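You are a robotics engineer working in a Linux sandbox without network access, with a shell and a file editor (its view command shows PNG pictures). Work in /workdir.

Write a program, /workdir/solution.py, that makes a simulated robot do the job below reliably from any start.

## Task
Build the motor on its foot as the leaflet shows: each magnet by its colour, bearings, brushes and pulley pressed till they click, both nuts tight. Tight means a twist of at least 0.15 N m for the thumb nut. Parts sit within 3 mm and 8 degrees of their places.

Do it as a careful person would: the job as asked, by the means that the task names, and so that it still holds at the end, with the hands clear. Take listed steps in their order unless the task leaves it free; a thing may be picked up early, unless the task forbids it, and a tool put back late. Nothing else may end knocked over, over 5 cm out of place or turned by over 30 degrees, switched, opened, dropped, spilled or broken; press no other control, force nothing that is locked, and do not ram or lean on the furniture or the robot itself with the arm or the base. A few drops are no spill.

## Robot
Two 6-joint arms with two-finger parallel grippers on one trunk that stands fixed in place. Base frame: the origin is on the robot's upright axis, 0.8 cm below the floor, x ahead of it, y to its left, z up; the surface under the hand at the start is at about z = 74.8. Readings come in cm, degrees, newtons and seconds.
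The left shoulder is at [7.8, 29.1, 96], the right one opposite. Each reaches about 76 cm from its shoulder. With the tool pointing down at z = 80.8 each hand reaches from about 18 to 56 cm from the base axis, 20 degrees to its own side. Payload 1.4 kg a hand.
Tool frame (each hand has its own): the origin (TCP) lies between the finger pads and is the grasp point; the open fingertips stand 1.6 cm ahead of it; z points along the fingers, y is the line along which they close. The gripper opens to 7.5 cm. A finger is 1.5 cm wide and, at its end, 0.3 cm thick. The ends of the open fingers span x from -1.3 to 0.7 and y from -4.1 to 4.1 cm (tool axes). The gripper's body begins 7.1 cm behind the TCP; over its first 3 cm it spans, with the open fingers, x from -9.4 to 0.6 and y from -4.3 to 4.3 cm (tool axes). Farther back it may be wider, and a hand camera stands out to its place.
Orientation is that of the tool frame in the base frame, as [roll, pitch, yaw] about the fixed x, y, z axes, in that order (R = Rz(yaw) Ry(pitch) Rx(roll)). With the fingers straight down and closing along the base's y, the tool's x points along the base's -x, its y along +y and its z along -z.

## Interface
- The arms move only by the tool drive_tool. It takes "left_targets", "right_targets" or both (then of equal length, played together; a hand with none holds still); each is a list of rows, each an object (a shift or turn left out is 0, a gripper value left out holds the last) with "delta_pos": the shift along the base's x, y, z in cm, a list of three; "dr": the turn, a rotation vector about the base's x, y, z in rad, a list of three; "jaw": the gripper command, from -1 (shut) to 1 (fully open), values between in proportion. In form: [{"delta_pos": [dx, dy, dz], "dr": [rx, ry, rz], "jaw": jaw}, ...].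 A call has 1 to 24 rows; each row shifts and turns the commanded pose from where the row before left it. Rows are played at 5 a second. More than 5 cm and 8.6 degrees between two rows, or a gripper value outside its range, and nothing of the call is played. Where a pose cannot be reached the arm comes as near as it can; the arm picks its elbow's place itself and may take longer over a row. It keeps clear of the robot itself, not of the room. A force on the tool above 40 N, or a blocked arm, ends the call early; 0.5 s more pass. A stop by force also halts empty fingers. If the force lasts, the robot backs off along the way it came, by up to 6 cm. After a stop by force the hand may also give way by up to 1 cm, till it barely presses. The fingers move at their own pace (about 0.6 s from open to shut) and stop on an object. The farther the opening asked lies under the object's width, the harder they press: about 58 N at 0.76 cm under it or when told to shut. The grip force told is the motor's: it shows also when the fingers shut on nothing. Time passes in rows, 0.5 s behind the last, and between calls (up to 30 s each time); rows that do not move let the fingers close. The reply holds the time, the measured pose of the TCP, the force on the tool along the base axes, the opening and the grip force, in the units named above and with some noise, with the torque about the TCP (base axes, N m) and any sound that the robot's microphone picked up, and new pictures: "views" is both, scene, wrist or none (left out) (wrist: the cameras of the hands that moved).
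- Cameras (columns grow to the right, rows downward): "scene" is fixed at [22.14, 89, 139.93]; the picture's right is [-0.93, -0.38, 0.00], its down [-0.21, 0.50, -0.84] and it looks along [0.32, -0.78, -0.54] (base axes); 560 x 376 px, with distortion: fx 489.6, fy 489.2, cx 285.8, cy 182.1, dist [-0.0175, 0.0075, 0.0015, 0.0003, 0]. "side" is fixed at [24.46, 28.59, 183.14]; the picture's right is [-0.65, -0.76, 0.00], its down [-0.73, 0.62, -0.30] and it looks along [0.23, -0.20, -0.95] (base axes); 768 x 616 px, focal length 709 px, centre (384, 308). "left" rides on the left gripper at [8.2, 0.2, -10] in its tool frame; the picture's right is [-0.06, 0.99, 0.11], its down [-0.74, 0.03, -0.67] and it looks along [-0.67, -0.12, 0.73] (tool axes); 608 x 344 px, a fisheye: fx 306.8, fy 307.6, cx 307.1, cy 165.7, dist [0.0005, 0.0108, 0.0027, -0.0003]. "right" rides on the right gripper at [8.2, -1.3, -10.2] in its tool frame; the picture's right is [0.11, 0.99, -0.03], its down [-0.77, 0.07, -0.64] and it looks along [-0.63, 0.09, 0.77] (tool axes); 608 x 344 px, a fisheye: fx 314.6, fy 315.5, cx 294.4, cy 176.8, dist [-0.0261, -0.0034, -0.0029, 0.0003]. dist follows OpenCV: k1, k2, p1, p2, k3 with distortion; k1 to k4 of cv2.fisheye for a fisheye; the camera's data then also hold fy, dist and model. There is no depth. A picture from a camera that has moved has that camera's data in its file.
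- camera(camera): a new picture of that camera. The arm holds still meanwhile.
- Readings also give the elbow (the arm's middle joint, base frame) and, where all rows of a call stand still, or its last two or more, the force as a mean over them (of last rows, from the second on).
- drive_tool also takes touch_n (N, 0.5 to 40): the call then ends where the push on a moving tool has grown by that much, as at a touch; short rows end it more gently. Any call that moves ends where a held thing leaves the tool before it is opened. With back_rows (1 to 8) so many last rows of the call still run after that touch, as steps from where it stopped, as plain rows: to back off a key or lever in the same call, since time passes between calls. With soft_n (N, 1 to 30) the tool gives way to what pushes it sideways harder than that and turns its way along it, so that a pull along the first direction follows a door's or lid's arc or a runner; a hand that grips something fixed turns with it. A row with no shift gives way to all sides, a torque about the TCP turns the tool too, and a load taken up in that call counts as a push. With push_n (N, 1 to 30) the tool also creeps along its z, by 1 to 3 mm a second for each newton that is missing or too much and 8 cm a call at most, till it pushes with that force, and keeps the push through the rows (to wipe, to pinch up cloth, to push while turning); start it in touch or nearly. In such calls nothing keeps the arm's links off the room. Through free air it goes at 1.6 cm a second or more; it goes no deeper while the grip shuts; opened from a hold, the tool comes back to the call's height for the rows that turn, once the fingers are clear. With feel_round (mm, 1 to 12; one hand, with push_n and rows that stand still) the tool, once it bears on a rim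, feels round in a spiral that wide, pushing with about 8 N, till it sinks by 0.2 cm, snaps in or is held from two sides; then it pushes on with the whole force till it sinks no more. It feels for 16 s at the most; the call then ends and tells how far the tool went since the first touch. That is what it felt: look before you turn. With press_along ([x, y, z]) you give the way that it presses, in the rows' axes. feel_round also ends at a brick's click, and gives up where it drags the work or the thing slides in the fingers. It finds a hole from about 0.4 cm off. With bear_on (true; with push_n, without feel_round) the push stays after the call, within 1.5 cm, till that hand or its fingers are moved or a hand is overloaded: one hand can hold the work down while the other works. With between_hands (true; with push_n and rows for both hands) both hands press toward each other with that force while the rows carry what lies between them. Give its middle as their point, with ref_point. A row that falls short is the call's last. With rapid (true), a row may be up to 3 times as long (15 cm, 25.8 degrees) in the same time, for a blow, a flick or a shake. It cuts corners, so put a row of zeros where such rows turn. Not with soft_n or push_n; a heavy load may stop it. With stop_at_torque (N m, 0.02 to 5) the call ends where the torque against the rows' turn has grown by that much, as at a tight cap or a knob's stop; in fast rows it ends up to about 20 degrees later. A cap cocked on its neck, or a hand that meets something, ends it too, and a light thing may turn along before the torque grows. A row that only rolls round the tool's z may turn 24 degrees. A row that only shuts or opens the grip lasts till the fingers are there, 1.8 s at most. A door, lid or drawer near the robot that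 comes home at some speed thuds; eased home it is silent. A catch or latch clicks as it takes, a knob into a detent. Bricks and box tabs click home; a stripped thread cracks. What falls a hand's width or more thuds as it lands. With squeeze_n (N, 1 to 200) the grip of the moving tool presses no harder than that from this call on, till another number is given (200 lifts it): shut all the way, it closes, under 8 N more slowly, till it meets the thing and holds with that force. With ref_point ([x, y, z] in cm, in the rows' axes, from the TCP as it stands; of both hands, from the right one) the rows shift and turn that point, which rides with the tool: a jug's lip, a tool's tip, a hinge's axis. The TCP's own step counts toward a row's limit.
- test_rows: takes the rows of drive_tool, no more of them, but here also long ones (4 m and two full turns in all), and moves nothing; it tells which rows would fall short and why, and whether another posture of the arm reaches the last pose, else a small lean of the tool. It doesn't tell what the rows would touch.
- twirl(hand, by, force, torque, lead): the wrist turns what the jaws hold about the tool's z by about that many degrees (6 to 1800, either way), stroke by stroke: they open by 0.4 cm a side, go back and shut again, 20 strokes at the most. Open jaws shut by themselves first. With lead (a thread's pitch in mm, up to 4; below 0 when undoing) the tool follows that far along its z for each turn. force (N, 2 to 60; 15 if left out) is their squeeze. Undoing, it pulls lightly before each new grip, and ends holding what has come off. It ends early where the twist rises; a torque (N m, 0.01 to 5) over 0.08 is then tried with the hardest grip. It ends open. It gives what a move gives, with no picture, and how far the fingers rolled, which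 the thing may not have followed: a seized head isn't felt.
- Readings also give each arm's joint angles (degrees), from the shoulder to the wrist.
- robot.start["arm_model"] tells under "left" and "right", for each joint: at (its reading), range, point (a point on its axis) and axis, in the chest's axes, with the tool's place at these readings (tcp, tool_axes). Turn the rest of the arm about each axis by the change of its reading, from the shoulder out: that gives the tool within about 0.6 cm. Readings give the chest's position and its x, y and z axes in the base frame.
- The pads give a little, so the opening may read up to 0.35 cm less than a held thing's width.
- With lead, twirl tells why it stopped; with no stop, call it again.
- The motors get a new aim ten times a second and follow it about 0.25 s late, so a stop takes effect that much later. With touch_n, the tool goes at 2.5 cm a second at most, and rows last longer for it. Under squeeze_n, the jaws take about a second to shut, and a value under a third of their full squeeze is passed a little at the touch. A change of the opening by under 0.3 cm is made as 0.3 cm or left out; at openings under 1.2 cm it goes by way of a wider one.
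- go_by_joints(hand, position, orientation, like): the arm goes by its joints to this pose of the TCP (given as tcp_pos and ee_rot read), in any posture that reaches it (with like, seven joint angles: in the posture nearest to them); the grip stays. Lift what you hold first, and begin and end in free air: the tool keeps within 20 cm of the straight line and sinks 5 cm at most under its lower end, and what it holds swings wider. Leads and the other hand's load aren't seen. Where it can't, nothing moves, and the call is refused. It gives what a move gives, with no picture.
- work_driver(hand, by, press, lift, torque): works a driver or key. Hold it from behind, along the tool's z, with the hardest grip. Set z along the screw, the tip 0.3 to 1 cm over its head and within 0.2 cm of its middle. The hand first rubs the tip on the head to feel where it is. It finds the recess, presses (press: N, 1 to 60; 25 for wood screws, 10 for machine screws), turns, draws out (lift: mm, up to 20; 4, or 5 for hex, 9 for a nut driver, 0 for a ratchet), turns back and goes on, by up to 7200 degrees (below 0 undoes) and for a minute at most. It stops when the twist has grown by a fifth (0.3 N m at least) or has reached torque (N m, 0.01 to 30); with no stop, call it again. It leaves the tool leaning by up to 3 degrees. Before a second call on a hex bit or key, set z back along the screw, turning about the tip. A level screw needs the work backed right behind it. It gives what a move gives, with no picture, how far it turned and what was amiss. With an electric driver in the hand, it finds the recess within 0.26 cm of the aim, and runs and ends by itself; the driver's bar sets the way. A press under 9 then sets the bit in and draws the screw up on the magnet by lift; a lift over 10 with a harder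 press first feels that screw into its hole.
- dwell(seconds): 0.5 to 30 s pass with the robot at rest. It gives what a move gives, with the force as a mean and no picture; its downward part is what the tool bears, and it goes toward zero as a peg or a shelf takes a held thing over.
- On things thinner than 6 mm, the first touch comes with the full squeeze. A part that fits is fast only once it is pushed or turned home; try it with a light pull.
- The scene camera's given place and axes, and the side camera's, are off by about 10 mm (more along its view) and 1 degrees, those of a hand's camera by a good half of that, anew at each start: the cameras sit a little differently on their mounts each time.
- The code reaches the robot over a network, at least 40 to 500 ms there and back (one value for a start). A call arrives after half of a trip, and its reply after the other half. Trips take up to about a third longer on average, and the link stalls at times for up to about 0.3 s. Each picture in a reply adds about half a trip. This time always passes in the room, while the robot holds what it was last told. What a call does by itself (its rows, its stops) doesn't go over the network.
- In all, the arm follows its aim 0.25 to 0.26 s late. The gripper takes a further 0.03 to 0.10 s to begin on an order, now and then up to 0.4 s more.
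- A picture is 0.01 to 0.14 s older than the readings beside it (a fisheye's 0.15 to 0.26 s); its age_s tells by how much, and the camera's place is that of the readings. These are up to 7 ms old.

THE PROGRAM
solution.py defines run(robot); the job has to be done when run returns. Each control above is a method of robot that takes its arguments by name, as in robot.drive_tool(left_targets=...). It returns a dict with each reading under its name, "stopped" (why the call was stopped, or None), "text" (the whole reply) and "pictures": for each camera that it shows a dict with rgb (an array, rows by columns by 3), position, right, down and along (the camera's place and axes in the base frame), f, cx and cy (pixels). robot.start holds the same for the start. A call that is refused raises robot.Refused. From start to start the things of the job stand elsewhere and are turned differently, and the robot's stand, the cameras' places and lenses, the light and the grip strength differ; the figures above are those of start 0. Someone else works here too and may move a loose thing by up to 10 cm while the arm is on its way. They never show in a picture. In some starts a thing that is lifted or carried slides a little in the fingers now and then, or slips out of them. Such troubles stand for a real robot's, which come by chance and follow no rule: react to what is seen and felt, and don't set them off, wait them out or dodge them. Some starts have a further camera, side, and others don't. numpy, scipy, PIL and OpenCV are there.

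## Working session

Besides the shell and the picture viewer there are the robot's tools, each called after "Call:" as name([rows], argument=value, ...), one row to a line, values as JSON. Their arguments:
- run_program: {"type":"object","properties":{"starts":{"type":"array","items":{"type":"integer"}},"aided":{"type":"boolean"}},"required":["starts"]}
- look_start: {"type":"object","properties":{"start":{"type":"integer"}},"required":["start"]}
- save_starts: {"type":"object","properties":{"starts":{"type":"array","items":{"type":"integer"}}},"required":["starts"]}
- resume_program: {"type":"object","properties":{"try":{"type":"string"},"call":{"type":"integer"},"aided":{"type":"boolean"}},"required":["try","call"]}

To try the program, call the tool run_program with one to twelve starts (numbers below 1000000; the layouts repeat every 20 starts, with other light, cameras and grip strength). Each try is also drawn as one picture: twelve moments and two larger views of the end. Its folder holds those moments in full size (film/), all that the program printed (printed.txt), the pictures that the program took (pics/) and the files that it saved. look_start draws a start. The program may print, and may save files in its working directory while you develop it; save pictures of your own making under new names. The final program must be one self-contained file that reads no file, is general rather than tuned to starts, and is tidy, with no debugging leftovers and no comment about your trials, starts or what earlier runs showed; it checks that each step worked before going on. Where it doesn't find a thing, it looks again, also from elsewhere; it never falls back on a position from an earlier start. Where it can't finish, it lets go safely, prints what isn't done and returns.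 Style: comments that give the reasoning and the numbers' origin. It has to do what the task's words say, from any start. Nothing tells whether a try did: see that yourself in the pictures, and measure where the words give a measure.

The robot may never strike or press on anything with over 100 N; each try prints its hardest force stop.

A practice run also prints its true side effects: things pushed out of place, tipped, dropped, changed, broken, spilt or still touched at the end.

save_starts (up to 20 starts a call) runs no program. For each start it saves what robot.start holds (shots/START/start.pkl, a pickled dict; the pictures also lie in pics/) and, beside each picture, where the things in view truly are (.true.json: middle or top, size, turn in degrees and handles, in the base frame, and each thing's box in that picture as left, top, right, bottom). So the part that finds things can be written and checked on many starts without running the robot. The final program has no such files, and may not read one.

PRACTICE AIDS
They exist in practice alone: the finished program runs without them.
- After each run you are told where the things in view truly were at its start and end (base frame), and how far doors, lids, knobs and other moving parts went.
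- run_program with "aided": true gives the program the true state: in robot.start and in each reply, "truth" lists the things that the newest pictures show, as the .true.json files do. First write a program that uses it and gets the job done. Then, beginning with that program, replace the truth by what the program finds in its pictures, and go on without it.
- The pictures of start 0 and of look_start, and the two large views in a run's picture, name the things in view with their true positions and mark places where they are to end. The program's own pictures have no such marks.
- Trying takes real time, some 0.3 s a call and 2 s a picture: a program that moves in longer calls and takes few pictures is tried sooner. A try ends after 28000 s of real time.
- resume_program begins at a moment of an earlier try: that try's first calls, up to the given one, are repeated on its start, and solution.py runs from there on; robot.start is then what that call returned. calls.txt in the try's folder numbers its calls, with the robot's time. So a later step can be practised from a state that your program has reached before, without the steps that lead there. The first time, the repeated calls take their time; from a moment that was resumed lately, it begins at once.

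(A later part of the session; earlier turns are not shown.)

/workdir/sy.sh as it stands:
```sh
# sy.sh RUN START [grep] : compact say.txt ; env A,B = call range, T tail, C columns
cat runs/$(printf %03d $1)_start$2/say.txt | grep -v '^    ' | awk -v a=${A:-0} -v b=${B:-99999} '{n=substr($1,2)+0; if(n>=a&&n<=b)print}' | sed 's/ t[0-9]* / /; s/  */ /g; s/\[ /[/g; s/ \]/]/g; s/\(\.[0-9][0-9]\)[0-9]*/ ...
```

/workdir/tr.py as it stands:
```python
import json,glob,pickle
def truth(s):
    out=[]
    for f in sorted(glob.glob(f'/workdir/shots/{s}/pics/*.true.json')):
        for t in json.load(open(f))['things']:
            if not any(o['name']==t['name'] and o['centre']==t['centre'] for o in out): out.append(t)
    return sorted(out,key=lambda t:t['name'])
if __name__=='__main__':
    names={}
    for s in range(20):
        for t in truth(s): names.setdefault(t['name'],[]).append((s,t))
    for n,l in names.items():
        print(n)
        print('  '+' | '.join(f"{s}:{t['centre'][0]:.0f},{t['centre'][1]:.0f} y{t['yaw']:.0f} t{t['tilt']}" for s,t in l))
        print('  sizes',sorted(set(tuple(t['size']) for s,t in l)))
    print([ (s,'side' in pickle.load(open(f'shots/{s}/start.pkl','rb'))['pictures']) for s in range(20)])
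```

```bash
cd /workdir && A=2069 B=2102 C=220 sh sy.sh 37 46; A=2260 B=2269 C=220 sh sy.sh 37 46; ls runs/037_start46/pics | awk -F_ '$1>=2070 && $1<=2102' | head; cat off.py | head -60
```

```text
#2069 motor at [37.64 .33] -170 sup .42 size 1.01 .99 <foot [37.5 .1] y-170 t0 [73.1 82.8]>
#2069 turn over 62 True
#2069 fetch pulley hops 1 cost 5.0 .5s
#2072 pick pulley left lean -74 open 3.4 [. -.03 .31 -.05] sup .61
#2098 refit [.02 .03 -.07] err [-.15 .06 .08] [-.06 .04 .07]
#2100 width .0 2.43 skew -0 moved [.01 .04 .03 -.05] sup .60
#2102 FAILURE the fingers missed the pulley ['fit_pulley', 'onto_shaft', 'bring', 'bring', 'fetch', 'pinch', 'feel_hold'] <foot [37.5 .1] y-170 t0 [73.1 82.8]> <ture [37.4 .1] y-126 t0 [75.0 86.0]> <acer [37.5 .1] y-137 
#2260 motor at [37.63 .34] -170 sup .41 size 1.01 .99 <foot [37.5 .1] y-170 t0 [73.1 82.8]>
#2260 turn over 62 True
#2260 fetch pulley hops 1 cost 3.8 .7s
#2262 pick pulley left lean -60 open 4.2 [.01 .01 .25 -.04] sup .64
#2265 refit [-.01 .04 -.07] err [-.02 -.05 -.07] [-.02 -.05 -.07]
#2267 width .0 2.43 skew 0 moved [. -.04 .02 -.04] sup .57
#2269 FAILURE the fingers missed the pulley ['fit_pulley', 'onto_shaft', 'bring', 'bring', 'fetch', 'pinch', 'feel_hold'] <foot [37.5 .1] y-170 t0 [73.1 82.8]> <ture [37.4 .1] y-127 t0 [75.0 86.0]> <acer [37.5 .1] y-137 
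2081_right.json
2081_right.png
import sys;sys.path.insert(0,'/workdir')
from ut import *
_s=''.join(open(f).read() for f in sorted(glob.glob('/workdir/src/*.py'))+['/workdir/exp/dev.py']);open('/tmp/allsrc.py','w').write(_s);exec(compile(_s,'/tmp/allsrc.py','exec'))
def say(*a): print(*a)
def ck(n,s,name): return restore(rd(n,s)+f'/ck_{name}.pkl')
def zoom(v,bodies,half=None,n=400,P=None,draw=True,gam=.65):
    P=bodies[0].middle() if P is None else P;half=half or bodies[0].shape.radius*1.05
    c=v.T[:3,3];z=unit(P-c);x=unit(np.cross(z,UP));y=np.cross(z,x)
    g=np.linspace(-half,half,n);U,W=np.meshgrid(g,g)
    uv=v.project(P+U[...,None]*x+W[...,None]*y).astype(np.float32)
    im=cv2.remap(np.ascontiguousarray(v.rgb[:,:,::-1]),uv,None,cv2.INTER_LANCZOS4);im=(255*(im/255.)**gam).astype(np.uint8)
    for b in bodies if draw else ():
        p,_=b.edges(c);p=p[unhidden(v,p,[o for o in bodies if o is not b])]-c;p=p*(np.linalg.norm(P-c)/(p@z))[:,None]
        for a in (np.c_[p@x,p@y]/half+1)/2*(n-1): cv2.circle(im,tuple(int(k) for k in a*16),14,(255,0,255),-1,cv2.LINE_AA,4)
    return im
def mosaic(tb,V):
    S=np.zeros(MAP_SIZE[::-1]+(3,));W=np.zeros(MAP_SIZE[::-1])
    for v in V:
        uv,sh=tb.lookup(v);w=(cv2.remap(v.free,uv,None,cv2.INTER_LINEAR)>.99)*sh**6
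        S+=cv2.remap(v.rgb,uv,None,cv2.INTER_LINEAR)*w[...,None];W+=w
    return np.ascontiguousarray((S/(W[...,None]+1e-30))[...,::-1].astype(np.uint8).transpose(1,0,2)[::-1,::-1])
def snapshot(n,s,k): return restore(glob.glob(rd(n,s)+f'/snap_{k:02d}_*')[0])
def drawballs(im,v,P,half,B):
    c=v.T[:3,3];z=unit(P-c);x=unit(np.cross(z,UP));y=np.cross(z,x);n=len(im)
    p=B[:,:3]-c;k=np.linalg.norm(P-c)/(p@z);p=p*k[:,None]
    for a,r in zip((np.c_[p@x,p@y]/half+1)/2*(n-1),B[:,3]*k/half*n/2): cv2.circle(im,tuple(int(u) for u in a),int(abs(r)),(0,255,255),1,cv2.LINE_AA)
    return im
def joints(n,s,side,a,b,base=0):
    L=load(n,s);k=Kinematics(pickle.load(open(f'/workdir/shots/{s%20}/start.pkl','rb')),side);q0=None;c=np.zeros(6)
    for j in range(a-base,min(b-base+1,len(L))):
        nm,kk,o=L[j]
        if side+'_targets' not in kk: print(j+base,nm);continue
        q=np.array(o[side+'_joint angles'])[[0,1,3,4,5,6]]
        if q0 is None: q0=q;print(q0)
        else: c=c+sum(np.degrees(np.linalg.solve(k.jacobian(q),np.r_[r['dr'],r['delta_pos']])) for r in kk[side+'_targets'])
        print(j+base,len(kk[side+'_targets']),'c',' '.join('%5.1f'%x for x in c),' q',' '.join('%5.1f'%x for x in q-q0),'F',' '.join('%3.0f'%x for x in o[side+'_contact_force']))
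exec(open('/workdir/exp/aid.py').read())
from tr import truth as _truth
def surveyed(s,fit=True):
    n=13 if s in(0,7,12,18) else 21;w,V=ck(n,s,'survey');T=_truth(s) if n==13 else pickle.load(open(rd(n,s)+'/truth.pkl','rb'))
    for v in V: v.floats=None
    if fit: populate(w,V,T)
    return w,V,T
def nearest(V,b,n=3): return sorted([v for v in V if v.shows(v.project(b.middle()[None]))[0]],key=lambda v:np.linalg.norm(v.T[:3,3]-b.middle()))[:n]
SURVEYED=[*range(15),18]
def views_at(w,n,s,a,b,base=0):
    """rebuild the registered views of calls a..b"""
    import json
    L=load(n,s);cams=[i for i,l in enumerate(L) if l[0]=='camera']
    fs=sorted([f for f in glob.glob(rd(n,s)+'/pics/*.png') if not os.path.basename(f).startswith('000_')],key=lambda f:int(os.path.basename(f).split('_')[0]))[-len(cams):]
    out=[]
    for i,f in zip(cams,fs):
        if a<=i+base<=b:
            for arm in w.arms: arm.read([l[2] for l in L[:i] if 'left_ee_rot' in l[2]][-1]);arm.residue=np.zeros(6)
            arm=[x for x in w.arms if x.side==L[i][1]['camera']][0];assert arm.side in f
            J=json.load(open(f[:-3]+'json'));J['rgb']=cv2.imread(f)[:,:,::-1]
            v=View(arm,J);w.table.register(v);v.call=i+base;out.append(v)
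    return out
```

```bash
cd /workdir && cat src/h_grasp.py
```

```text
# ---------------------------------------------------------------- choosing grasps

def compass(*degrees):
    return np.array([about(UP, turn)[:, 0] for turn in degrees])


ANY, ACROSS = compass(*range(0, 360, 3)), compass(*range(75, 106, 5), *range(255, 286, 5))
# Two opposite places on a part that the pads can press, in the part's axes: x and y of the point midway between them,
# the directions in which the fingers may close, the width, and between which heights the fingertips may end.
# A pinch with a skew only serves to bring a part nearer: the pads close up to that many degrees off, and turn it straight.
Pinch = namedtuple("Pinch", "middle ways width low high skew", defaults=[0])
MAGNET_PINCHES = [Pinch((0, 1.35), compass(0, 180), 4.32, 2.6, 3.9), Pinch((0, 2.26), np.array([UP, -UP]), 4.4, 2.2, 2.2)]
PINCHES = {
    "foot": [Pinch((0, 0), ACROSS, 3.54, 1.63, 1.63), *(Pinch((x, 0), ANY, 0.48, 5.0, 6.0, 1) for x in (STUD, -STUD))],
    "bearing": [Pinch((0, 0), ANY, 2.38, 0.41, 0.41), Pinch((0, 0), ANY, 2.38, 0.5, 0.5, 1)],
    "red magnet": MAGNET_PINCHES,
    "blue magnet": MAGNET_PINCHES,
    "armature": [Pinch((0, 0), ANY, 0.78, 7.0, 8.5)],
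    "spacer": [Pinch((0, 0), ANY, 1.58, 0.2, 0.2)],
    "can": [Pinch((0, 0), ANY, 5.78, 3.8, 4.5)],
    "shield": [Pinch((0, 0), ACROSS, 5.8, 0.2, 0.2), Pinch((0, 0), ANY, 2.86, 0.93, 0.93, 1)],
    "brush": [Pinch((0, 0), compass(0, 180), 1.18, 2.0, 2.3), Pinch((0, 0), compass(90, 270), 0.8, 2.0, 2.3),
              Pinch((0, 0), np.array([UP, -UP]), 2.95, 1.47, 1.47, 12), Pinch((0, 0), compass(0, 180), 1.18, 1.6, 2.3, 40)],
    "nut": [Pinch((0, 0), ANY, 2.16, 0.4, 0.4)],
    "fan": [Pinch((0, 0), compass(*range(0, 360, 45)), 5.0, 0.6, 0.6)],
    "pulley": [Pinch((0, 0), ANY, 2.4, 0.1, 0.1)],
}
WEIGHTS = {"can": 2.0, "armature": 2.4, "shield": 0.8, "red magnet": 0.6, "blue magnet": 0.6}     # N, from volume and material
TWO_ENDED = ("bearing", "spacer", "can", "pulley", "red magnet", "blue magnet")
Grasp = namedtuple("Grasp", "arm body hold width opening way")
TIP_GAP = 0.12                         # fingertips stay this far above what a part lies on


def upright(body):
    return abs(body.T[2, 2]) > 0.7


def spun(T, count=36):
    return np.array([T @ pose(about(UP, 360 * k / count)) for k in range(count)])


def either_end(body):
    return body.kind in TWO_ENDED and not body.tried


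def reversed_pose(body, T):
    """The pose in which a part whose ends are alike fills the same place, end for end."""
    return T @ pose(about([0, 1, 0], 180), [0, 0, 2 * body.shape.middle[2] * body.scale])


def is_round(body):
    return body.kind in ("bearing", "armature", "spacer", "can", "nut", "pulley")


def grounded(body, floor):
    return shifted(body.T, (floor - body.corners()[:, 2].min()) * UP)


def resting(body, floor):
    """The pose into which a body that was let go a little askew settles on a level floor."""
    up = body.T[2, :3]
    flat = np.sign(up) * (np.abs(up) == np.abs(up).max())
    if not upright(body) and is_round(body):
        flat = up * [1, 1, body.kind == "armature"]
    turn = Rotation.align_vectors([UP], [body.T[:3, :3] @ flat])[0].as_matrix()
    return grounded(body.at(pose(turn, body.middle()) @ shifted(body.T, -body.middle())), floor)


def lean(T):
    """Degrees by which a tool is tilted about its closing line; above 0 the camera's side is the lower one."""
    return np.degrees(np.arctan2(-T[..., 2, 0], -T[..., 2, 2]))


def downward(tips, headings, leans=0.0):
    """Tool poses with the fingertips at given points; at heading 0 the camera is on the robot's side of the fingers."""
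    angles = np.c_[headings, -np.broadcast_to(leans, len(headings))]
    T = np.tile(np.eye(4), (len(headings), 1, 1))
    T[:, :3, :3] = Rotation.from_euler("ZY", angles, degrees=True).as_matrix() * [-1, 1, -1]
    T[:, :3, 3] = tips - T[:, :3, :3] @ TIP
    return T


def trial_grasps(body, floor, rng, count):
    """Tool poses that pinch the body with a level closing line; for each, a row of its pinch's width, skew and way."""
    poses, rows, axis = [np.zeros((0, 4, 4))], [np.zeros((0, 5))], body.T[:3, 2]
    for pinch in PINCHES[body.kind]:
        ways = pinch.ways[np.abs(pinch.ways @ body.T[2, :3]) < 0.2]
        if not len(ways):
            continue
        ways = ways[rng.integers(len(ways), size=count)]
        # What stands may stand in a slot, and mustn't be turned.
        skews = rng.uniform(-1, 1, count) * pinch.skew * (not upright(body))
        y = Rotation.from_rotvec(np.outer(skews, UP), degrees=True).apply(ways @ body.T[:3, :3].T)
        level = unit(np.cross(UP, y))
        tilt = np.radians(rng.uniform(-50, 65, (count, 1)))
        z = np.cos(tilt) * np.cross(level, y) - np.sin(tilt) * level
        R = np.stack([np.cross(y, z), y, z], -1)
        heights = rng.uniform(pinch.low, pinch.high, count)
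        other_end = rng.random(count) < (axis[2] < 0 if upright(body) else 0.5 * (body.kind in TWO_ENDED))
        heights = np.where(other_end, body.shape.box[1, 2] - heights, heights)
        deepest = body.world(np.c_[np.tile(pinch.middle, (count, 1)), heights])
        if not upright(body):
            deepest[:, 2] = np.maximum(deepest[:, 2] - 1.0, floor + TIP_GAP) + (pinch.skew > 0) * rng.uniform(0, 0.3, count)
        # A tilted finger reaches deepest with a corner.
        corner = np.clip(tilt / math.radians(30), -1, 1)
        origin = deepest - (R @ (TIP + corner * [0.6, 0, 0])[..., None])[..., 0]
        origin[:, 2:] += 0.6 * (1 - np.abs(corner)) * np.abs(np.sin(tilt))
        if not (upright(body) or pinch.skew or body.kind.endswith("magnet")):
            # Once the part is stood up, neither corner may reach below that height.
            ends = body.local(origin[:, None] + (TIP + np.outer([-0.6, 0.6], [1, 0, 0])) @ R.transpose(0, 2, 1))[..., 2]
            origin += np.outer(heights - np.where(other_end, ends.max(1), ends.min(1)), axis * body.scale)
        T = np.tile(np.eye(4), (count, 1, 1))
        T[:, :3, :3], T[:, :3, 3] = R, origin
        poses.append(T)
        rows.append(np.c_[np.tile([pinch.width * body.scale, pinch.skew], (count, 1)), ways])
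    return np.vstack(poses), np.vstack(rows)


def reach_cost(room, arm, poses, rise=0.0):
    """A quick rating of tool poses: by the joints' limits, there and rise cm higher, and the hand's height over the table."""
    hand = hand_balls(arm)
    hand = hand[(hand[:, 0] < -8) | (hand[:, 0] > 7) | (hand[:, 2] > 1.2)]
    heights = poses[:, 2, :3] @ hand[:, :3].T + poses[:, 2, 3:] - hand[:, 3] - needed_room(hand)
    costs, left = np.full(len(poses), np.inf), np.flatnonzero(heights.min(1) > room.table.z)
    margins = arm.kin.solve([poses[left], shifted(poses[left], (rise + 4) * UP)])[1].min(0)
    costs[left] = np.where(margins > 5, 8 / np.maximum(margins, 5), np.inf)
    return costs


def needed_room(hand):
    """The camera steers the fingertips; farther back the hand's doubtful tilt, some 2 degrees, needs room."""
    return 0.045 * np.linalg.norm((hand[:, :3] - TIP)[:, ::2], axis=1)


def arm_room(arm, count):
    need = needed_room(hand_balls(arm))
    return np.r_[need, np.full(count - len(need), 1.5)]


def swollen(arm, balls):
    return balls + np.outer(arm_room(arm, balls.shape[-2]), [0, 0, 0, 1])


def crowding(room, arm, poses, openings, body, at):
    """How cramped the hand is at tool poses and just above them, with the body at another pose: infinite if it touches."""
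    costs, openings, left = np.zeros(len(poses)), np.broadcast_to(openings, len(poses)), np.arange(len(poses))
    for rise in (0, 1.2, 3):
        balls = arm_balls(arm, arm.kin.solve(shifted(poses[left], rise * UP))[0], openings[left], loaded=False)
        need = arm_room(arm, balls.shape[1])
        spare = room.gaps(balls, (body,)) - need
        if at is not None:
            spare = np.minimum(spare, body.at(at).distance(balls[..., :3]) - balls[..., 3] - need)
        costs[left] += np.where(spare.min(1) < 0, np.inf, np.sqrt(np.exp(-np.abs(spare) / (0.15 + need)).sum(1)) / 4)
        left = left[np.isfinite(costs[left])]
        if not len(left):
            break
    return costs


def rating(room, arm, poses, opening, body, rise=0.0):
    """The cost of tool poses by reach and by crowding, where the hand may touch one body."""
    costs = reach_cost(room, arm, poses, rise)
    left = np.flatnonzero(np.isfinite(costs))
    if len(left):
        costs[left] += crowding(room, arm, poses[left], opening, body, None)
    return costs


def any_lean(arm, tools):
    return (lean(tools) / 70) ** 2


def needed_lean(arm, tools):
    """Leaning far, a hand sees little of what is under it; but a part that was taken lying can't be held otherwise."""
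    return np.minimum((lean(tools) / 24) ** 2, 2.3 + (lean(tools) / 50) ** 2)


def little_lean(arm, tools):
    return ((lean(tools) - 5) / 12) ** 2


class Transfer:
    """The easiest way to bring a body into one of the goal poses, with changes of grasp at stops on the table.

    Grasps and resting poses form a graph. Its edges are first rated by reach alone; only those on the best way so far
    are tested against the room, till a way is left that has passed.
    """
    HOP = 2.0                          # the cost of taking a part once more, against that of a cramped pose

    def __init__(self, room, arms, body, goals, stops, liking, rise, rng):
        self.room, self.body, self.grasps = room, body, []
        self.poses = np.array([body.T, *stops, *goals])
        self.final = np.arange(len(self.poses)) > len(stops)
        costs = []
        for arm in arms:
            holds, rows = self.holds(arm, goals[0], rng)
            widths, rough, ways = rows[:, 0], rows[:, 1] > 0, rows[:, 2:]
            skew = np.linalg.norm(np.cross(holds[:, 1, :3], ways), axis=1)
            spare = np.minimum(rng.choice([0.6, 1.0, 1.8, 1.8], len(holds)), OPEN - widths)
            self.grasps += [Grasp(arm, body, *row) for row in zip(holds, widths, widths + spare + 3 * skew, ways)]
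            tools = self.poses[:, None] @ np.linalg.inv(holds)
            costs.append([reach_cost(room, arm, T, rise * final) + (liking if final else any_lean)(arm, T) + 0.4 / spare
                          + np.where(rough, np.inf if final and rise else 0.5 + 3 * skew, 0) for T, final in zip(tools, self.final)])
        self.costs = np.hstack(costs) + 0.8
        self.tested = ~np.isfinite(self.costs)
        for _ in range(150):
            way = self.best_way()
            untested = [(p, g) for p, g in way if not self.tested[p, g]]
            if not untested:
                break
            self.test(*untested[0])
        if not way or untested:
            raise Failure(f"no grasp is found for the {body.kind}")
        self.grasp, self.direct, self.goal = self.grasps[way[0][1]], len(way) == 2, self.poses[way[-1][0]]
        # Where the first grasp may end, and what it costs from there on.
        ends = np.isfinite(self.onward) & (self.final == self.direct) & (np.arange(len(self.poses)) > 0)
        self.ends, self.end_costs = self.poses[ends], self.onward[ends]

    def holds(self, arm, goal, rng):
        body, floor = self.body, self.body.corners()[:, 2].min()
        poses, rows = trial_grasps(body, floor, rng, 3000)
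        chosen = rng.permutation(np.flatnonzero(np.isfinite(reach_cost(self.room, arm, poses))))[:200 + 100 * len(PINCHES[body.kind])]
        if not upright(body):
            chosen = np.r_[chosen, rng.permutation(len(poses))[:400]]
        late_poses, late_rows = trial_grasps(body.at(goal), floor, rng, 150)
        return np.vstack([np.linalg.inv(poses[chosen]) @ body.T, np.linalg.inv(late_poses) @ goal]), np.r_[rows[chosen], late_rows]

    def best_way(self):
        """Pairs of pose and grasp, from where the body lies to a goal."""
        self.onward = np.where(self.final, 0.0, np.inf)
        for _ in range(4):
            self.carrying = (self.costs[1:] + self.onward[1:, None]).min(0)
            self.onward = np.where(self.final, 0.0, (self.costs + self.carrying).min(1) + self.HOP)
        way, p = [], 0
        while np.isfinite(self.onward[0]) and not self.final[p]:
            g = (self.costs[p] + self.carrying).argmin()
            way.append((p, g))
            p = (self.costs[1:, g] + self.onward[1:]).argmin() + 1
            way.append((p, g))
        return way

    def test(self, p, g):
        """Tests one grasp at a pose, and with it the arm's other grasps there."""
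        arm = self.grasps[g].arm
        which = [i for i in np.flatnonzero(~self.tested[p]) if self.grasps[i].arm is arm]
        tools = self.poses[p] @ np.linalg.inv([self.grasps[i].hold for i in which])
        openings = np.array([self.grasps[i].opening for i in which])
        self.costs[p, which] += crowding(self.room, arm, tools, openings, self.body, self.poses[p]) - (0.8 if p == 0 else 1.6)
        self.tested[p, which] = True
```

```bash
cd /workdir && grep -n "trial_grasps(" src/*.py; cat ed.py; for s in 75 76; do grep -B6 -A1 "FAILURE" runs/037_start$s/say.txt | sed 's/ t[0-9]* / /; s/  */ /g' | cut -c1-200; done | head -70
```

```text
src/h_grasp.py:85:def trial_grasps(body, floor, rng, count):
src/h_grasp.py:223:        poses, rows = trial_grasps(body, floor, rng, 3000)
src/h_grasp.py:227:        late_poses, late_rows = trial_grasps(body.at(goal), floor, rng, 150)
src/j_hands.py:550:            poses, rows = trial_grasps(body, body.corners()[:, 2].min(), self.rng, 3000)
src/l_drag.py:65:        poses, rows = trial_grasps(self.foot, 0.0, rng, 1500)
def sub(f,*pairs):
    s=open(f).read()
    for a,b in zip(pairs[::2],pairs[1::2]):
        assert s.count(a)==1,(f,a,s.count(a)); s=s.replace(a,b)
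    open(f,'w').write(s)
def between(f,a,b,new):
    s=open(f).read();assert s.count(a)==1,(f,a,s.count(a));i=s.index(a);j=s.index(b,i+1) if b else len(s)
    open(f,'w').write(s[:i]+new+s[j:])
#937 scoop right 40 28 square -0.99 offset 0.36 [-4.67 -0.05 1. ]
#963 comb [-0.01 -0.02 -0.12] 5.11 [-5.53 -1.25 0.66]
#980 TEXT ['right hand out of reach, approached as far as the arm can: row 3 (row 3: the arm would meet the other arm; short by 0.8 cm and 2.0 degrees)'] ['right hand out of reach, approached as far a
#980 anew brush [ 0. 0. -1.37 0.53 -0.34 0. ] 0.46056010028931954 <rush [59.3 -12.6] y-44 t90 [74.5 75.3]> <rush [35.1 4.2] y177 t0 [81.0 84.1]>
#980 scoop right 36 28 square -0.99 offset 0.35 [-4.68 -0.05 1. ]
#981 TEXT ['right hand out of reach, approached as far as the arm can: row 1 (row 1: the arm would meet the other arm; short by 2.3 cm and 2.0 degrees)'] ['right hand out of reach, approached as far a
#981 FAILURE the arms are in each other's way ['fit_brush', 'bring', 'bring', 'fetch', 'get_at', 'scoop', 'comb', 'go', 'follow', 'play'] <foot [35.2 6.2] y-2 t0 [73.9 83.7]> <ture [35.2 6.2] y-52 t0 
#982 TEXT ['left hand out of reach, approached as far as the arm can: row 1 (row 1: the arm would meet the other arm; short by 0.8 cm and 2.0 degrees)'] ['left hand out of reach, approached as far as 
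#982 FAILURE the arms are in each other's way ['free_hands', 'grip', 'play'] <foot [35.2 6.2] y-2 t0 [73.9 83.7]> <ture [35.2 6.2] y-52 t0 [75.7 86.9]> <acer [35.2 6.2] y-112 t0 [81.0 81.8]> < can [35
#995 motor at [35.3 6.14] -2 sup 0.46 size 1.019 1.001 <foot [35.2 6.2] y-2 t0 [73.9 83.7]>
--
#1730 motor moved [-1.06 -0.02 -0.06] sup 0.38 0.35 793 69
#1733 stroke -4/7 -0/9 -1/8 -8/7 -5/6 -3/9 -5/8 -2/6 -8/-2 1/15 tip [ 0.01 -0.08 0.43] gap -0.00 0.32 6 <ield [35.1 6.2] y177 t1 [81.9 83.4]>
#1751 stroke -9/7 -5/3 -1/3 -5/-1 2/0 -1/3 -1/-1 -1/6 -5/13 -1/6 tip [0.19 0.3 0.28] gap -0.00 0.31 6 <ield [35.1 6.2] y177 t1 [81.9 83.3]>
#1769 stroke -3/10 -2/4 -2/7 -0/3 4/2 -0/6 4/6 -0/8 -2/18 -2/14 tip [0.21 0.36 0.24] gap -0.00 0.34 6 <ield [35.1 6.2] y177 t0 [81.9 83.3]>
#1779 stroke 6/12 3/7 3/13 9/15 12/14 tip [-0.06 0.31 0.34] gap 0.01 0.19 6 <ield [35.2 6.2] y177 t0 [81.9 83.3]>
#1779 turn nut -3.9 0.25 -inf right 170.0 60.0
#1811 FAILURE the nut has come off its stud ['tighten_nuts', 'turn_nut'] <foot [35.2 6.2] y-3 t0 [73.9 83.7]> <ture [35.2 6.2] y-54 t0 [75.7 87.0]> <acer [35.2 6.2] y-114 t0 [81.0 81.8]> < can [35.2 6
#1824 motor at [35.32 6.13] -3 sup 0.47 size 1.019 1.000 <foot [35.2 6.2] y-3 t0 [73.9 83.7]>
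#204 TEXT ['heard: snap'] ['heard']
#204 press 20 [ 0.4 1.7 19.1] [-0.04 0.09 -0.39]
#206 CHECKPOINT 02
#206 ===== 3 the red magnet
#206 fetch red magnet hops 2 cost 7.4 1.4s
#211 pick red magnet right lean -29 open 6.3 [ 0.12 -0.3 0.13 0. ] sup 0.05
#211 FAILURE the red magnet isn't where it was ['fit_magnet', 'bring', 'bring', 'fetch', 'pinch'] <foot [36.2 0.2] y174 t0 [74.0 84.0]> <ture [42.0 -31.9] y123 t1 [74.0 85.5]> <acer [51.4 -44.9] y85 t
#225 motor at [36.28 0.08] 173 sup 0.54 size 1.044 1.000 <foot [36.2 0.2] y174 t0 [74.0 84.0]>
--
#1515 turn nut 3.9 0.25 -inf right 165.0 55.0
#1532 stroke 3/21 40/50 tip [ 0.11 -0.01 0.36] gap 0.02 0.61 6 <ield [36.1 0.2] y-7 t0 [82.2 83.6]>
#1532 CHECKPOINT 14
#1532 ===== 15 the fan
#1532 fetch fan hops 1 cost 6.4 0.4s
#1533 TEXT ['left hand out of reach, approached as far as the arm can: row 19 (row 19: the arm would meet the other arm; short by 1.6 cm and 2.0 degrees)'] ['left hand out of reach, approached as far 
#1533 FAILURE the arms are in each other's way ['fit_fan', 'onto_shaft', 'bring', 'bring', 'fetch', 'pinch', 'go', 'follow', 'play'] <foot [36.2 0.2] y173 t0 [74.0 84.0]> <ture [36.2 0.2] y115 t0 [75.
#1546 motor at [36.25 0.11] 173 sup 0.48 size 1.044 0.999 <foot [36.2 0.2] y173 t0 [74.0 84.0]>
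```

```bash
cd /workdir && cat src/g_room.py src/l_drag.py
```

```text
# ---------------------------------------------------------------- keeping clear

def finger_balls():
    """Balls (x, y, z, radius) that fill one finger, its pad at y = 0."""
    balls = []
    for z, radius in ((1.42, .18), (1.0, .2), (0.5, .24), (-0.1, .3), (-0.8, .37), (-1.6, .5), (-2.6, .7), (-4.2, 1.0), (-5.7, 1.25), (-7.0, 1.2)):
        back = np.interp(z, (-3.7, -3.4, -2.2, 1.6), (-9.4, -7.4, -3.8, -0.57))
        count = int((0.66 - back - 2 * radius) / (1.7 * radius)) + 2
        balls += [[x, radius, z, radius] for x in np.linspace(back + radius, 0.66 - radius, count)]
    return np.array(balls)


def string_of_balls(a, b, radius):
    return np.c_[np.linspace(a, b, int(np.linalg.norm(np.subtract(b, a)) / (1.5 * radius)) + 2)] @ np.eye(3, 4) + [0, 0, 0, radius]


FINGER_BALLS = finger_balls()
PALM_BALLS = np.vstack([string_of_balls([x, -3.3, -8.0], [x, 3.3, -8.0], 1.25) for x in np.linspace(-8.3, -0.5, 5)]
                       + [string_of_balls([-4.4, 0, -11], [-4.4, 0, -17], 3.7)])
LEVERS = np.array([0.8, 0.8, 0.6, 0.35, 0.3, 0.2])                    # cm that a degree of each joint moves the hand
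SHELF = np.array([[-30.0, -43.0, 60.0], [18.0, 43.0, 90.0]])         # the robot's own stand, in front of its trunk


def placed(T, balls):
    centres = balls[..., :3] @ np.swapaxes(T[..., :3, :3], -1, -2) + T[..., None, :3, 3]
    return np.concatenate([centres, np.broadcast_to(balls[..., 3:], centres.shape[:-1] + (1,))], -1)


def hand_balls(arm):
    camera = apply(arm.mount, [0, 0, -1.3])
    return np.vstack([FINGER_BALLS, FINGER_BALLS * [1, -1, 1, 1], PALM_BALLS, string_of_balls([0, 0, -12.5], camera, 1.0), [*camera, 1.8]])


def body_balls(body):
    """Points on a body's hull, about a centimetre apart, as balls without size."""
    corners = body.shape.corners
    corners = corners[np.unique((corners / 0.9).round(), axis=0, return_index=True)[1]]
    return body.world(corners) @ np.eye(3, 4)


def arm_balls(arm, q, width, loaded=True):
    kin, links, hand = arm.kin, arm.kin.links(q), hand_balls(arm)
    if loaded and arm.held:
        hand = np.vstack([hand, body_balls(arm.held.at(arm.hold))])
    slide = np.zeros_like(hand)
    slide[:2 * len(FINGER_BALLS), 1] = np.repeat([0.5, -0.5], len(FINGER_BALLS))
    hand = hand + np.multiply.outer(width, slide)
    return np.concatenate([placed(links[5] @ kin.tool0, hand),
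                           placed(links[3], string_of_balls(kin.points[3], kin.points[4] + [2.5, 0, 0], 3.8)),
                           placed(links[2], string_of_balls(kin.points[2] + [2, 0, 4], kin.points[3], 4.2))], -2)


class Room:
    """All that the arms have to keep clear of."""
    ARM_GAP = 3.0                      # nearer than this, the robot refuses to bring its arms together

    def __init__(self, table):
        self.table, self.bodies = table, []
        self.accounted = np.zeros(MAP_SIZE[::-1], bool)
        self.open = np.full(MAP_SIZE[::-1], 50, np.float32)     # cm to the nearest unknown thing, for each map cell

    def map_unknown(self):
        """Where no picture shows bare table and no known body hides it, something unknown may stand."""
        unseen = self.table.weight == 0
        cells = self.table.points(np.stack(np.meshgrid(*map(np.arange, MAP_SIZE)), -1))
        for body in self.bodies:
            self.accounted |= body.distance(cells + 0.5 * UP) < 1.5
        unseen &= ~self.accounted & ((cells[..., 0] > 40) | (np.abs(cells[..., 1]) > 58))
        unseen = cv2.morphologyEx(unseen.astype(np.uint8), cv2.MORPH_OPEN, disc(2 * GRID))
        self.open = (cv2.distanceTransform(1 - unseen, cv2.DIST_L2, 5) - cv2.distanceTransform(unseen, cv2.DIST_L2, 5)) / GRID + 0.5

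    def without(self, *bodies):
        return [body for body in self.bodies if body not in bodies]

    def gaps(self, balls, skip=()):
        """How far each ball is from the table, the robot's stand, the unknown things and the bodies."""
        points, radii = balls[..., :3].reshape(-1, 3), balls[..., 3].ravel()
        height = points[:, 2] - self.table.z
        # Unknown things count as 25 cm high. Ahead of the robot stands the leaflet, which leans back by some 40 degrees.
        base = points[:, :2] - np.outer(0.5 * height * np.clip((60 - np.abs(points[:, 1])) / 5, 0, 1), [1, 0])
        unknown = np.maximum(sample(self.open, (base - MAP_LOW) * GRID) + 0.15 * height, height - 25)
        shelf = np.linalg.norm(points - np.clip(points, *SHELF), axis=1)
        gaps = np.minimum(np.minimum(height, shelf), unknown) - radii
        for body in self.without(*skip):
            offset = points - body.middle()
            near = np.flatnonzero(np.einsum("ij,ij->i", offset, offset) < (body.shape.radius * body.scale + radii + 2.5) ** 2)
            if len(near):
                gaps[near] = np.minimum(gaps[near], body.distance(points[near], 6) - radii[near])
        return gaps.reshape(balls.shape[:-1])

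    def arm_gaps(self, arm, balls):
        other = arm_balls(arm.other, arm.other.angles(), arm.other.width)
        other = other[(other[:, 3] > 1.5) | (np.arange(len(other)) % 4 == 0)]
        return (cdist(balls[..., :3].reshape(-1, 3), other[:, :3]) - other[:, 3]).min(1).reshape(balls.shape[:-1]) - balls[..., 3] - self.ARM_GAP

    def route(self, arm, goal, width):
        """Corners of a short way through free air to the joint angles goal, or None."""
        start, skip = arm.angles(), (arm.held,)
        width = max(width, arm.width)

        def gaps(balls):
            return np.minimum(self.gaps(balls, skip), self.arm_gaps(arm, balls) + 1.5)

        ends = arm_balls(arm, np.array([start, goal]), width)
        end_gaps = gaps(ends).min(1, keepdims=True)

        def clear(a, b):
            travel = np.linalg.norm(np.diff(arm_balls(arm, np.linspace(a, b, 4), width), axis=0), axis=-1).sum(0).max()
            path = np.linspace(a, b, int(travel / 1.5) + 2)
            for part in (path[2::5], path):
                balls = arm_balls(arm, part, width)
                # 2 cm of room cover the arm's lag; near its ends a way only has to be gaining room.
                need = (end_gaps - 0.3 + 0.05 * np.linalg.norm(balls[:, None] - ends, axis=-1)).min(1)
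                if len(part) and (gaps(balls) < np.minimum(need, 2.0)).any():
                    return False
            return True

        if clear(start, goal):
            return [goal]
        rng = np.random.default_rng(0)

        def stations(q):
            T = arm.kin.forward(q)
            lifted, margins = arm.kin.solve([shifted(T, way * far) for way in (UP, -T[:3, 2]) for far in (3, 6, 10, 15)])
            found = [*lifted[margins > 3], *(q - [0, back, 0, 0, 0, 0] for back in (4, 9, 15, 24))]
            found += [q + (HOME - q) * rng.uniform(0, 1, 6) * [rng.uniform(), 1, 1, 1, 1, 1] for _ in range(14)]
            return [q] + [s for s in found if clear(q, s)]

        def length(*corners):
            return np.linalg.norm(np.diff(corners, axis=0) * LEVERS, axis=1).sum()

        for a, b in sorted(itertools.product(stations(start), stations(goal)), key=lambda pair: length(start, *pair, goal))[1:]:
            if clear(a, b):
                return [q for q in (a, b) if q is not start and q is not goal] + [goal]
        return None


# ---------------------------------------------------------------- bringing the foot within reach

# Balls that cover the foot's plate, and the room above it that the hands need to set the magnets.
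PLATE = np.array([[x, y, 1, 3.8] for x in (-4, 0, 4) for y in (-2, 2)], float)
ELBOW_ROOM = string_of_balls([0, -7, 15], [0, 7, 15], 7.5)
# How unwelcome it is to move a thing out of the way: the armature stands on the end of its shaft, the block isn't ours to move.
BOTHER = {"armature": 6.0, "block": 100.0}


def awkwardness(arms, foot, limit):
    """How poor the foot's place is for building. With the tool down an arm reaches 42 cm easily, but high over a stud its wrist
    is soon at its limit, and near the trunk a hand has no room to turn. The magnets are set best when the studs' line points
    ahead; limit caps what counts of that.
    """
    reach = max(np.linalg.norm((foot.T[:3, 3] - arm.kin.base)[:2]) for arm in arms)
    tips = foot.world([[x, 0, NUT_GRIP] for x in (STUD, -STUD)]) + 2 * UP
    margins = [arm.kin.solve(downward(tips, np.degrees(np.arctan2(*(tips - arm.kin.base).T[1::-1]))))[1] for arm in arms]
    askew = math.degrees(math.asin(min(abs(foot.T[1, 0]), 1)))
    excesses = [(reach - 42) / 4, (9 - np.max(margins, 0).min()) / 3, (35.5 - foot.T[0, 3]) / 2.5]
    return (np.maximum(excesses, 0) ** 2).sum() + min((askew / 25) ** 2, limit)


def in_the_way(bodies, balls):
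    """The bodies that balls run into as they move; the first axis of balls is their way."""
    found = []
    for body in bodies:
        gaps = (body.distance(balls[..., :3], 9) - balls[..., 3]).min(1) - (1.5 if body.kind == "armature" else 0)
        if gaps.min() < min(0, gaps[0] - 0.2):
            found.append(body)
    return found


def straying(T, pivots):
    """Balls that cover the plate along a way on which it is drawn by a stud: that rolls between the pads, by 3 degrees a cm at most."""
    turns = np.minimum(3 * np.linalg.norm(pivots - pivots[0], axis=1), 25)
    ways = [[pose(about(UP, sign * turn), pivot) @ shifted(T, -pivots[0]) for turn, pivot in zip(turns, pivots)] for sign in (1, -1)]
    return np.hstack(placed(np.array(ways), PLATE))


class Drag:
    """The best way to slide the foot, which is too heavy for the soft wrists to carry level, to a place for building."""

    def __init__(self, room, arms, motor, limit, rng):
        self.room, self.foot, self.others, self.cost = room, motor[0], room.without(*motor), np.inf
        grasps = [grasp for arm in arms for grasp in self.grasps(arm, rng)]
        ways, start = [], self.foot.T
        for x, y, turn, bend in itertools.product((33.5, 35.5, 37.5, 40), range(-15, 16, 3), range(0, 360, 15), (0, 1, -1)):
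            twist = difference(pose(about(UP, turn), [x, y, start[2, 3]]), start)
            if abs(twist[2]) < 1.8:
                # The foot turns late, when it has left its neighbours behind. On a bent way x or y takes the lead.
                shares = [[0, 0, s ** 2, s + bend * s * (1 - s), s - bend * s * (1 - s), 0] for s in np.linspace(0, 1, 10)]
                way = np.array([moved(start, twist * share) for share in shares])
                effort = np.linalg.norm(twist[3:]) / 20 + (abs(twist[2]) + abs(bend)) / 2
                ways.append((awkwardness(arms, self.foot.at(way[-1]), limit) + effort, way))
        for cost, way in sorted(ways, key=lambda pair: pair[0]):
            if cost < self.cost:
                self.consider(way, cost, grasps)
        if self.cost > BOTHER["block"]:
            raise Failure("the foot can't be brought within reach")

    def grasps(self, arm, rng):
        """A few grasps for each pinch, with their costs."""
        poses, rows = trial_grasps(self.foot, 0.0, rng, 1500)
        costs = reach_cost(self.room, arm, poses) + (lean(poses) / 60) ** 2
        for chosen in np.split(np.arange(len(poses)), 3):
            chosen = chosen[np.isfinite(costs[chosen])][:60]
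            if len(chosen):
                costs[chosen] += crowding(self.room, arm, poses[chosen], rows[chosen, 0] + 1.2, self.foot, self.foot.T) / 2
                for k in chosen[np.isfinite(costs[chosen])][:16]:
                    yield costs[k], rows[k, 1] > 0, Grasp(arm, self.foot, inverse(poses[k]) @ self.foot.T, rows[k, 0], rows[k, 0] + 1.2, rows[k, 2:])

    def consider(self, way, cost, grasps):
        others, plate, above = self.others, placed(way, PLATE * self.foot.scale), placed(way[-1], ELBOW_ROOM)
        swept = set(in_the_way(others, plate)) | {body for body in others if (body.distance(above[:, :3], 9) < above[:, 3]).any()}
        turn = abs(difference(way[-1], way[0])[2])
        # A stud may turn in the fingers, so it suits ways without much of a turn.
        rated = [(extra + by_stud * (0.5 + 4 * turn), by_stud, grasp) for extra, by_stud, grasp in grasps]
        for extra, by_stud, grasp in sorted(rated, key=lambda row: row[0]):
            if cost + extra + sum(BOTHER.get(body.kind, 1.0) for body in swept) >= self.cost:
                break
            arm = grasp.arm
            q, margins = arm.kin.solve([*way, shifted(way[-1], 6 * UP)] @ inverse(grasp.hold))
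            if margins.min() > 6:
                hand = swollen(arm, arm_balls(arm, q, grasp.opening))
                blockers = swept.union(in_the_way(others, hand + [0, 0, 0, 0.7]))
                trail = straying(way[0], apply(way @ inverse(grasp.hold), TIP)) if by_stud else plate
                risked = set(in_the_way(others, trail)) - blockers
                total = cost + extra + sum(BOTHER.get(body.kind, 1.0) for body in blockers) + sum(min(BOTHER.get(body.kind, 1.0), 12) for body in risked)
                blockers |= {body for body in risked if body.kind != "block"}
                if total < self.cost and self.room.gaps(hand, self.room.bodies).min() > 0:
                    self.cost, self.grasp, self.way, self.angles, self.blockers = total, grasp, way, q, blockers
                    self.balls = np.vstack([*plate, *trail, *hand, above])
```

```bash
cd /workdir && A=1380 B=1990 C=170 T=90 sh sy.sh 37 75 "stroke|turn nut|FAIL|=====|drag|LOOK|found|perched|pick|enter|motor at|TEXT"; grep "^#1811" runs/037_start75/say.txt | grep -o "< nut[^>]*>"
```

```text
#1380 enter (0, 0) at [. . -.43]
#1380 turn nut -3.9 .15 .14 right 170.0 60.0
#1387 stroke -5/10 tip [.06 .03 .14] gap .45 .52 6 <ield [35.1 6.2] y178 t0 [81.9 83.2]>
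#1404 stroke -5/6 tip [-.3 -.09 .31] gap .43 .54 6 <ield [35.1 6.2] y178 t0 [81.9 83.2]>
#1419 stroke -3/9 tip [-.36 -.14 .35] gap .42 .49 6 <ield [35.1 6.2] y178 t0 [81.9 83.2]>
#1427 stroke -3/9 tip [-.29 .03 .31] gap .41 .53 6 <ield [35.1 6.2] y178 t0 [81.9 83.2]>
#1440 stroke -6/9 tip [-.35 -.1 .35] gap .38 .54 6 <ield [35.1 6.2] y178 t0 [81.9 83.2]>
#1453 stroke -7/10 tip [-.32 -.06 .31] gap .37 .52 6 <ield [35.1 6.2] y178 t0 [81.9 83.2]>
#1461 stroke -4/7 tip [-.3 .04 .32] gap .34 .49 6 <ield [35.1 6.2] y178 t0 [81.9 83.2]>
#1475 stroke -5/7 tip [-.26 .13 .35] gap .32 .53 6 <ield [35.1 6.2] y178 t0 [81.9 83.2]>
#1488 stroke -1/9 tip [-.33 -.09 .31] gap .28 .55 6 <ield [35.1 6.2] y178 t0 [81.9 83.2]>
#1501 stroke 0/8 tip [-.35 -.08 .37] gap .26 .50 6 <ield [35.1 6.2] y178 t0 [81.9 83.2]>
#1514 stroke -5/7 tip [-.37 -.04 .38] gap .24 .49 6 <ield [35.1 6.2] y178 t0 [81.9 83.2]>
#1527 stroke -4/11 -7/15 -5/9 -5/5 -2/6 -6/4 tip [-.33 -.11 .4] gap .22 .51 6 <ield [35.1 6.2] y178 t0 [81.9 83.2]>
#1544 stroke -4/8 -5/12 -2/12 -1/5 -8/5 -2/2 tip [-.35 -.12 .27] gap .19 .51 6 <ield [35.1 6.2] y178 t0 [81.9 83.2]>
#1561 stroke -7/7 -9/12 -5/7 -4/5 -7/5 -4/4 tip [-.42 -.24 .36] gap .17 .51 6 <ield [35.1 6.2] y178 t0 [81.9 83.2]>
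#1578 stroke -6/13 -3/4 -6/7 -3/7 -3/6 -6/5 tip [-.4 -.19 .4] gap .15 .50 6 <ield [35.1 6.2] y178 t0 [81.9 83.2]>
#1596 stroke -6/9 -4/7 -5/8 -6/7 -2/4 -5/5 tip [-.44 -.22 .48] gap .13 .47 6 <ield [35.1 6.2] y178 t0 [81.9 83.2]>
#1596 ===== 14 tightening the nuts
#1596 turn nut -3.9 .1 -inf right 170.0 60.0
#1619 stroke -8/8 -6/11 -5/15 -2/10 -8/7 -7/5 tip [-.14 -.01 .33] gap .09 .50 6 <ield [35.1 6.2] y178 t0 [81.9 83.2]>
#1639 stroke -3/19 -5/11 -4/6 -6/5 -8/4 -2/3 tip [-.38 -.1 .29] gap .06 .50 6 <ield [35.1 6.2] y178 t0 [81.9 83.2]>
#1656 stroke -6/12 -2/11 -3/10 -6/9 -4/6 -9/6 tip [-.41 -.2 .35] gap .04 .51 6 <ield [35.1 6.2] y177 t0 [81.9 83.2]>
#1673 stroke -5/18 -5/6 -9/6 -7/5 -7/6 -5/6 tip [-.37 -.06 .36] gap .01 .49 6 <ield [35.1 6.2] y177 t0 [81.9 83.2]>
#1690 stroke -4/18 -3/19 -9/10 -4/8 -5/8 -7/6 tip [-.36 .02 .33] gap -.00 .50 6 <ield [35.1 6.2] y178 t1 [81.9 83.3]>
#1706 stroke -3/13 1/13 5/17 15/31 tip [-.23 -.06 .37] gap -.00 .48 6 <ield [35.1 6.2] y178 t1 [81.9 83.4]>
#1706 turn nut 3.9 .1 -inf left 75.0 -120.0
#1733 stroke -4/7 -0/9 -1/8 -8/7 -5/6 -3/9 -5/8 -2/6 -8/-2 1/15 tip [.01 -.08 .43] gap -.00 .32 6 <ield [35.1 6.2] y177 t1 [81.9 83.4]>
#1751 stroke -9/7 -5/3 -1/3 -5/-1 2/0 -1/3 -1/-1 -1/6 -5/13 -1/6 tip [.19 .3 .28] gap -.00 .31 6 <ield [35.1 6.2] y177 t1 [81.9 83.3]>
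#1769 stroke -3/10 -2/4 -2/7 -0/3 4/2 -0/6 4/6 -0/8 -2/18 -2/14 tip [.21 .36 .24] gap -.00 .34 6 <ield [35.1 6.2] y177 t0 [81.9 83.3]>
#1779 stroke 6/12 3/7 3/13 9/15 12/14 tip [-.06 .31 .34] gap .01 .19 6 <ield [35.2 6.2] y177 t0 [81.9 83.3]>
#1779 turn nut -3.9 .25 -inf right 170.0 60.0
#1811 FAILURE the nut has come off its stud ['tighten_nuts', 'turn_nut'] <foot [35.2 6.2] y-3 t0 [73.9 83.7]> <ture [35.2 6.2] y-54 t0 [75.7 87.0]> <acer [35.2 6.2] y-114
#1824 motor at [35.32 6.13] -3 sup .47 size 1.01 1.00 <foot [35.2 6.2] y-3 t0 [73.9 83.7]>
#1824 LOOK AGAIN nut ['nut'] [31.32 6.33 73.87]
#1832 found
#1832 found
#1832 perched nut [('.69', array([31.35, 6.4 , 83.36]), np.float64(.99), True, np.True_)] < nut [39.2 6.0] y160 t0 [82.7 84.1]> < nut [31.2 6.4] y16 t0 [82.7 84.1]>
#1836 pick nut right lean -1 open 4.0 [-. .02 -.05 -.01] sup .64
#1869 enter (0, 0) at [.03 -. -.87]
#1869 turn nut -3.9 .15 .14 right 175.0 65.0
#1874 stroke 50/63 tip [-.24 -.3 .3] gap .06 .35 6 <ield [32.3 5.7] y178 t0 [81.9 83.3]>
#1874 turn nut -3.9 .1 -inf right 175.0 60.0
#1896 stroke 18/34 tip [.06 .09 .52] gap .03 .49 6 <ield [32.3 5.7] y178 t0 [81.9 83.3]>
#1896 turn nut 3.9 .1 -inf left 70.0 -120.0
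#1913 stroke 5/21 11/26 tip [-.08 .01 .41] gap .08 .54 6 <ield [32.3 5.7] y178 t0 [81.9 83.2]>
#1913 turn nut -3.9 .25 -inf right 175.0 60.0
#1931 stroke 16/27 49/50 tip [-.02 .13 .44] gap .02 .51 6 <ield [32.3 5.7] y178 t0 [81.9 83.2]>
#1931 turn nut 3.9 .25 -inf left 70.0 -120.0
#1943 stroke 42/60 tip [-.02 .07 .33] gap .11 .55 6 <ield [32.3 5.7] y178 t0 [81.9 83.2]>
#1943 turn nut -3.9 .25 -inf right 175.0 60.0
#1956 stroke 16/30 34/47 tip [-.19 .16 .47] gap .03 .49 6 <ield [32.3 5.7] y178 t0 [81.9 83.2]>
#1956 turn nut 3.9 .25 -inf left 70.0 -120.0
#1972 stroke 47/60 tip [.01 .09 .42] gap .14 .61 6 <ield [32.3 5.7] y178 t0 [81.9 83.2]>
#1972 ===== 15 the fan
#1975 pick fan left lean 5 open 6.9 [. . -.02 .01] sup .60
< nut [39.2 6.0] y160 t0 [82.7 84.1]>
< nut [31.2 6.4] y16 t0 [82.7 84.1]>
```

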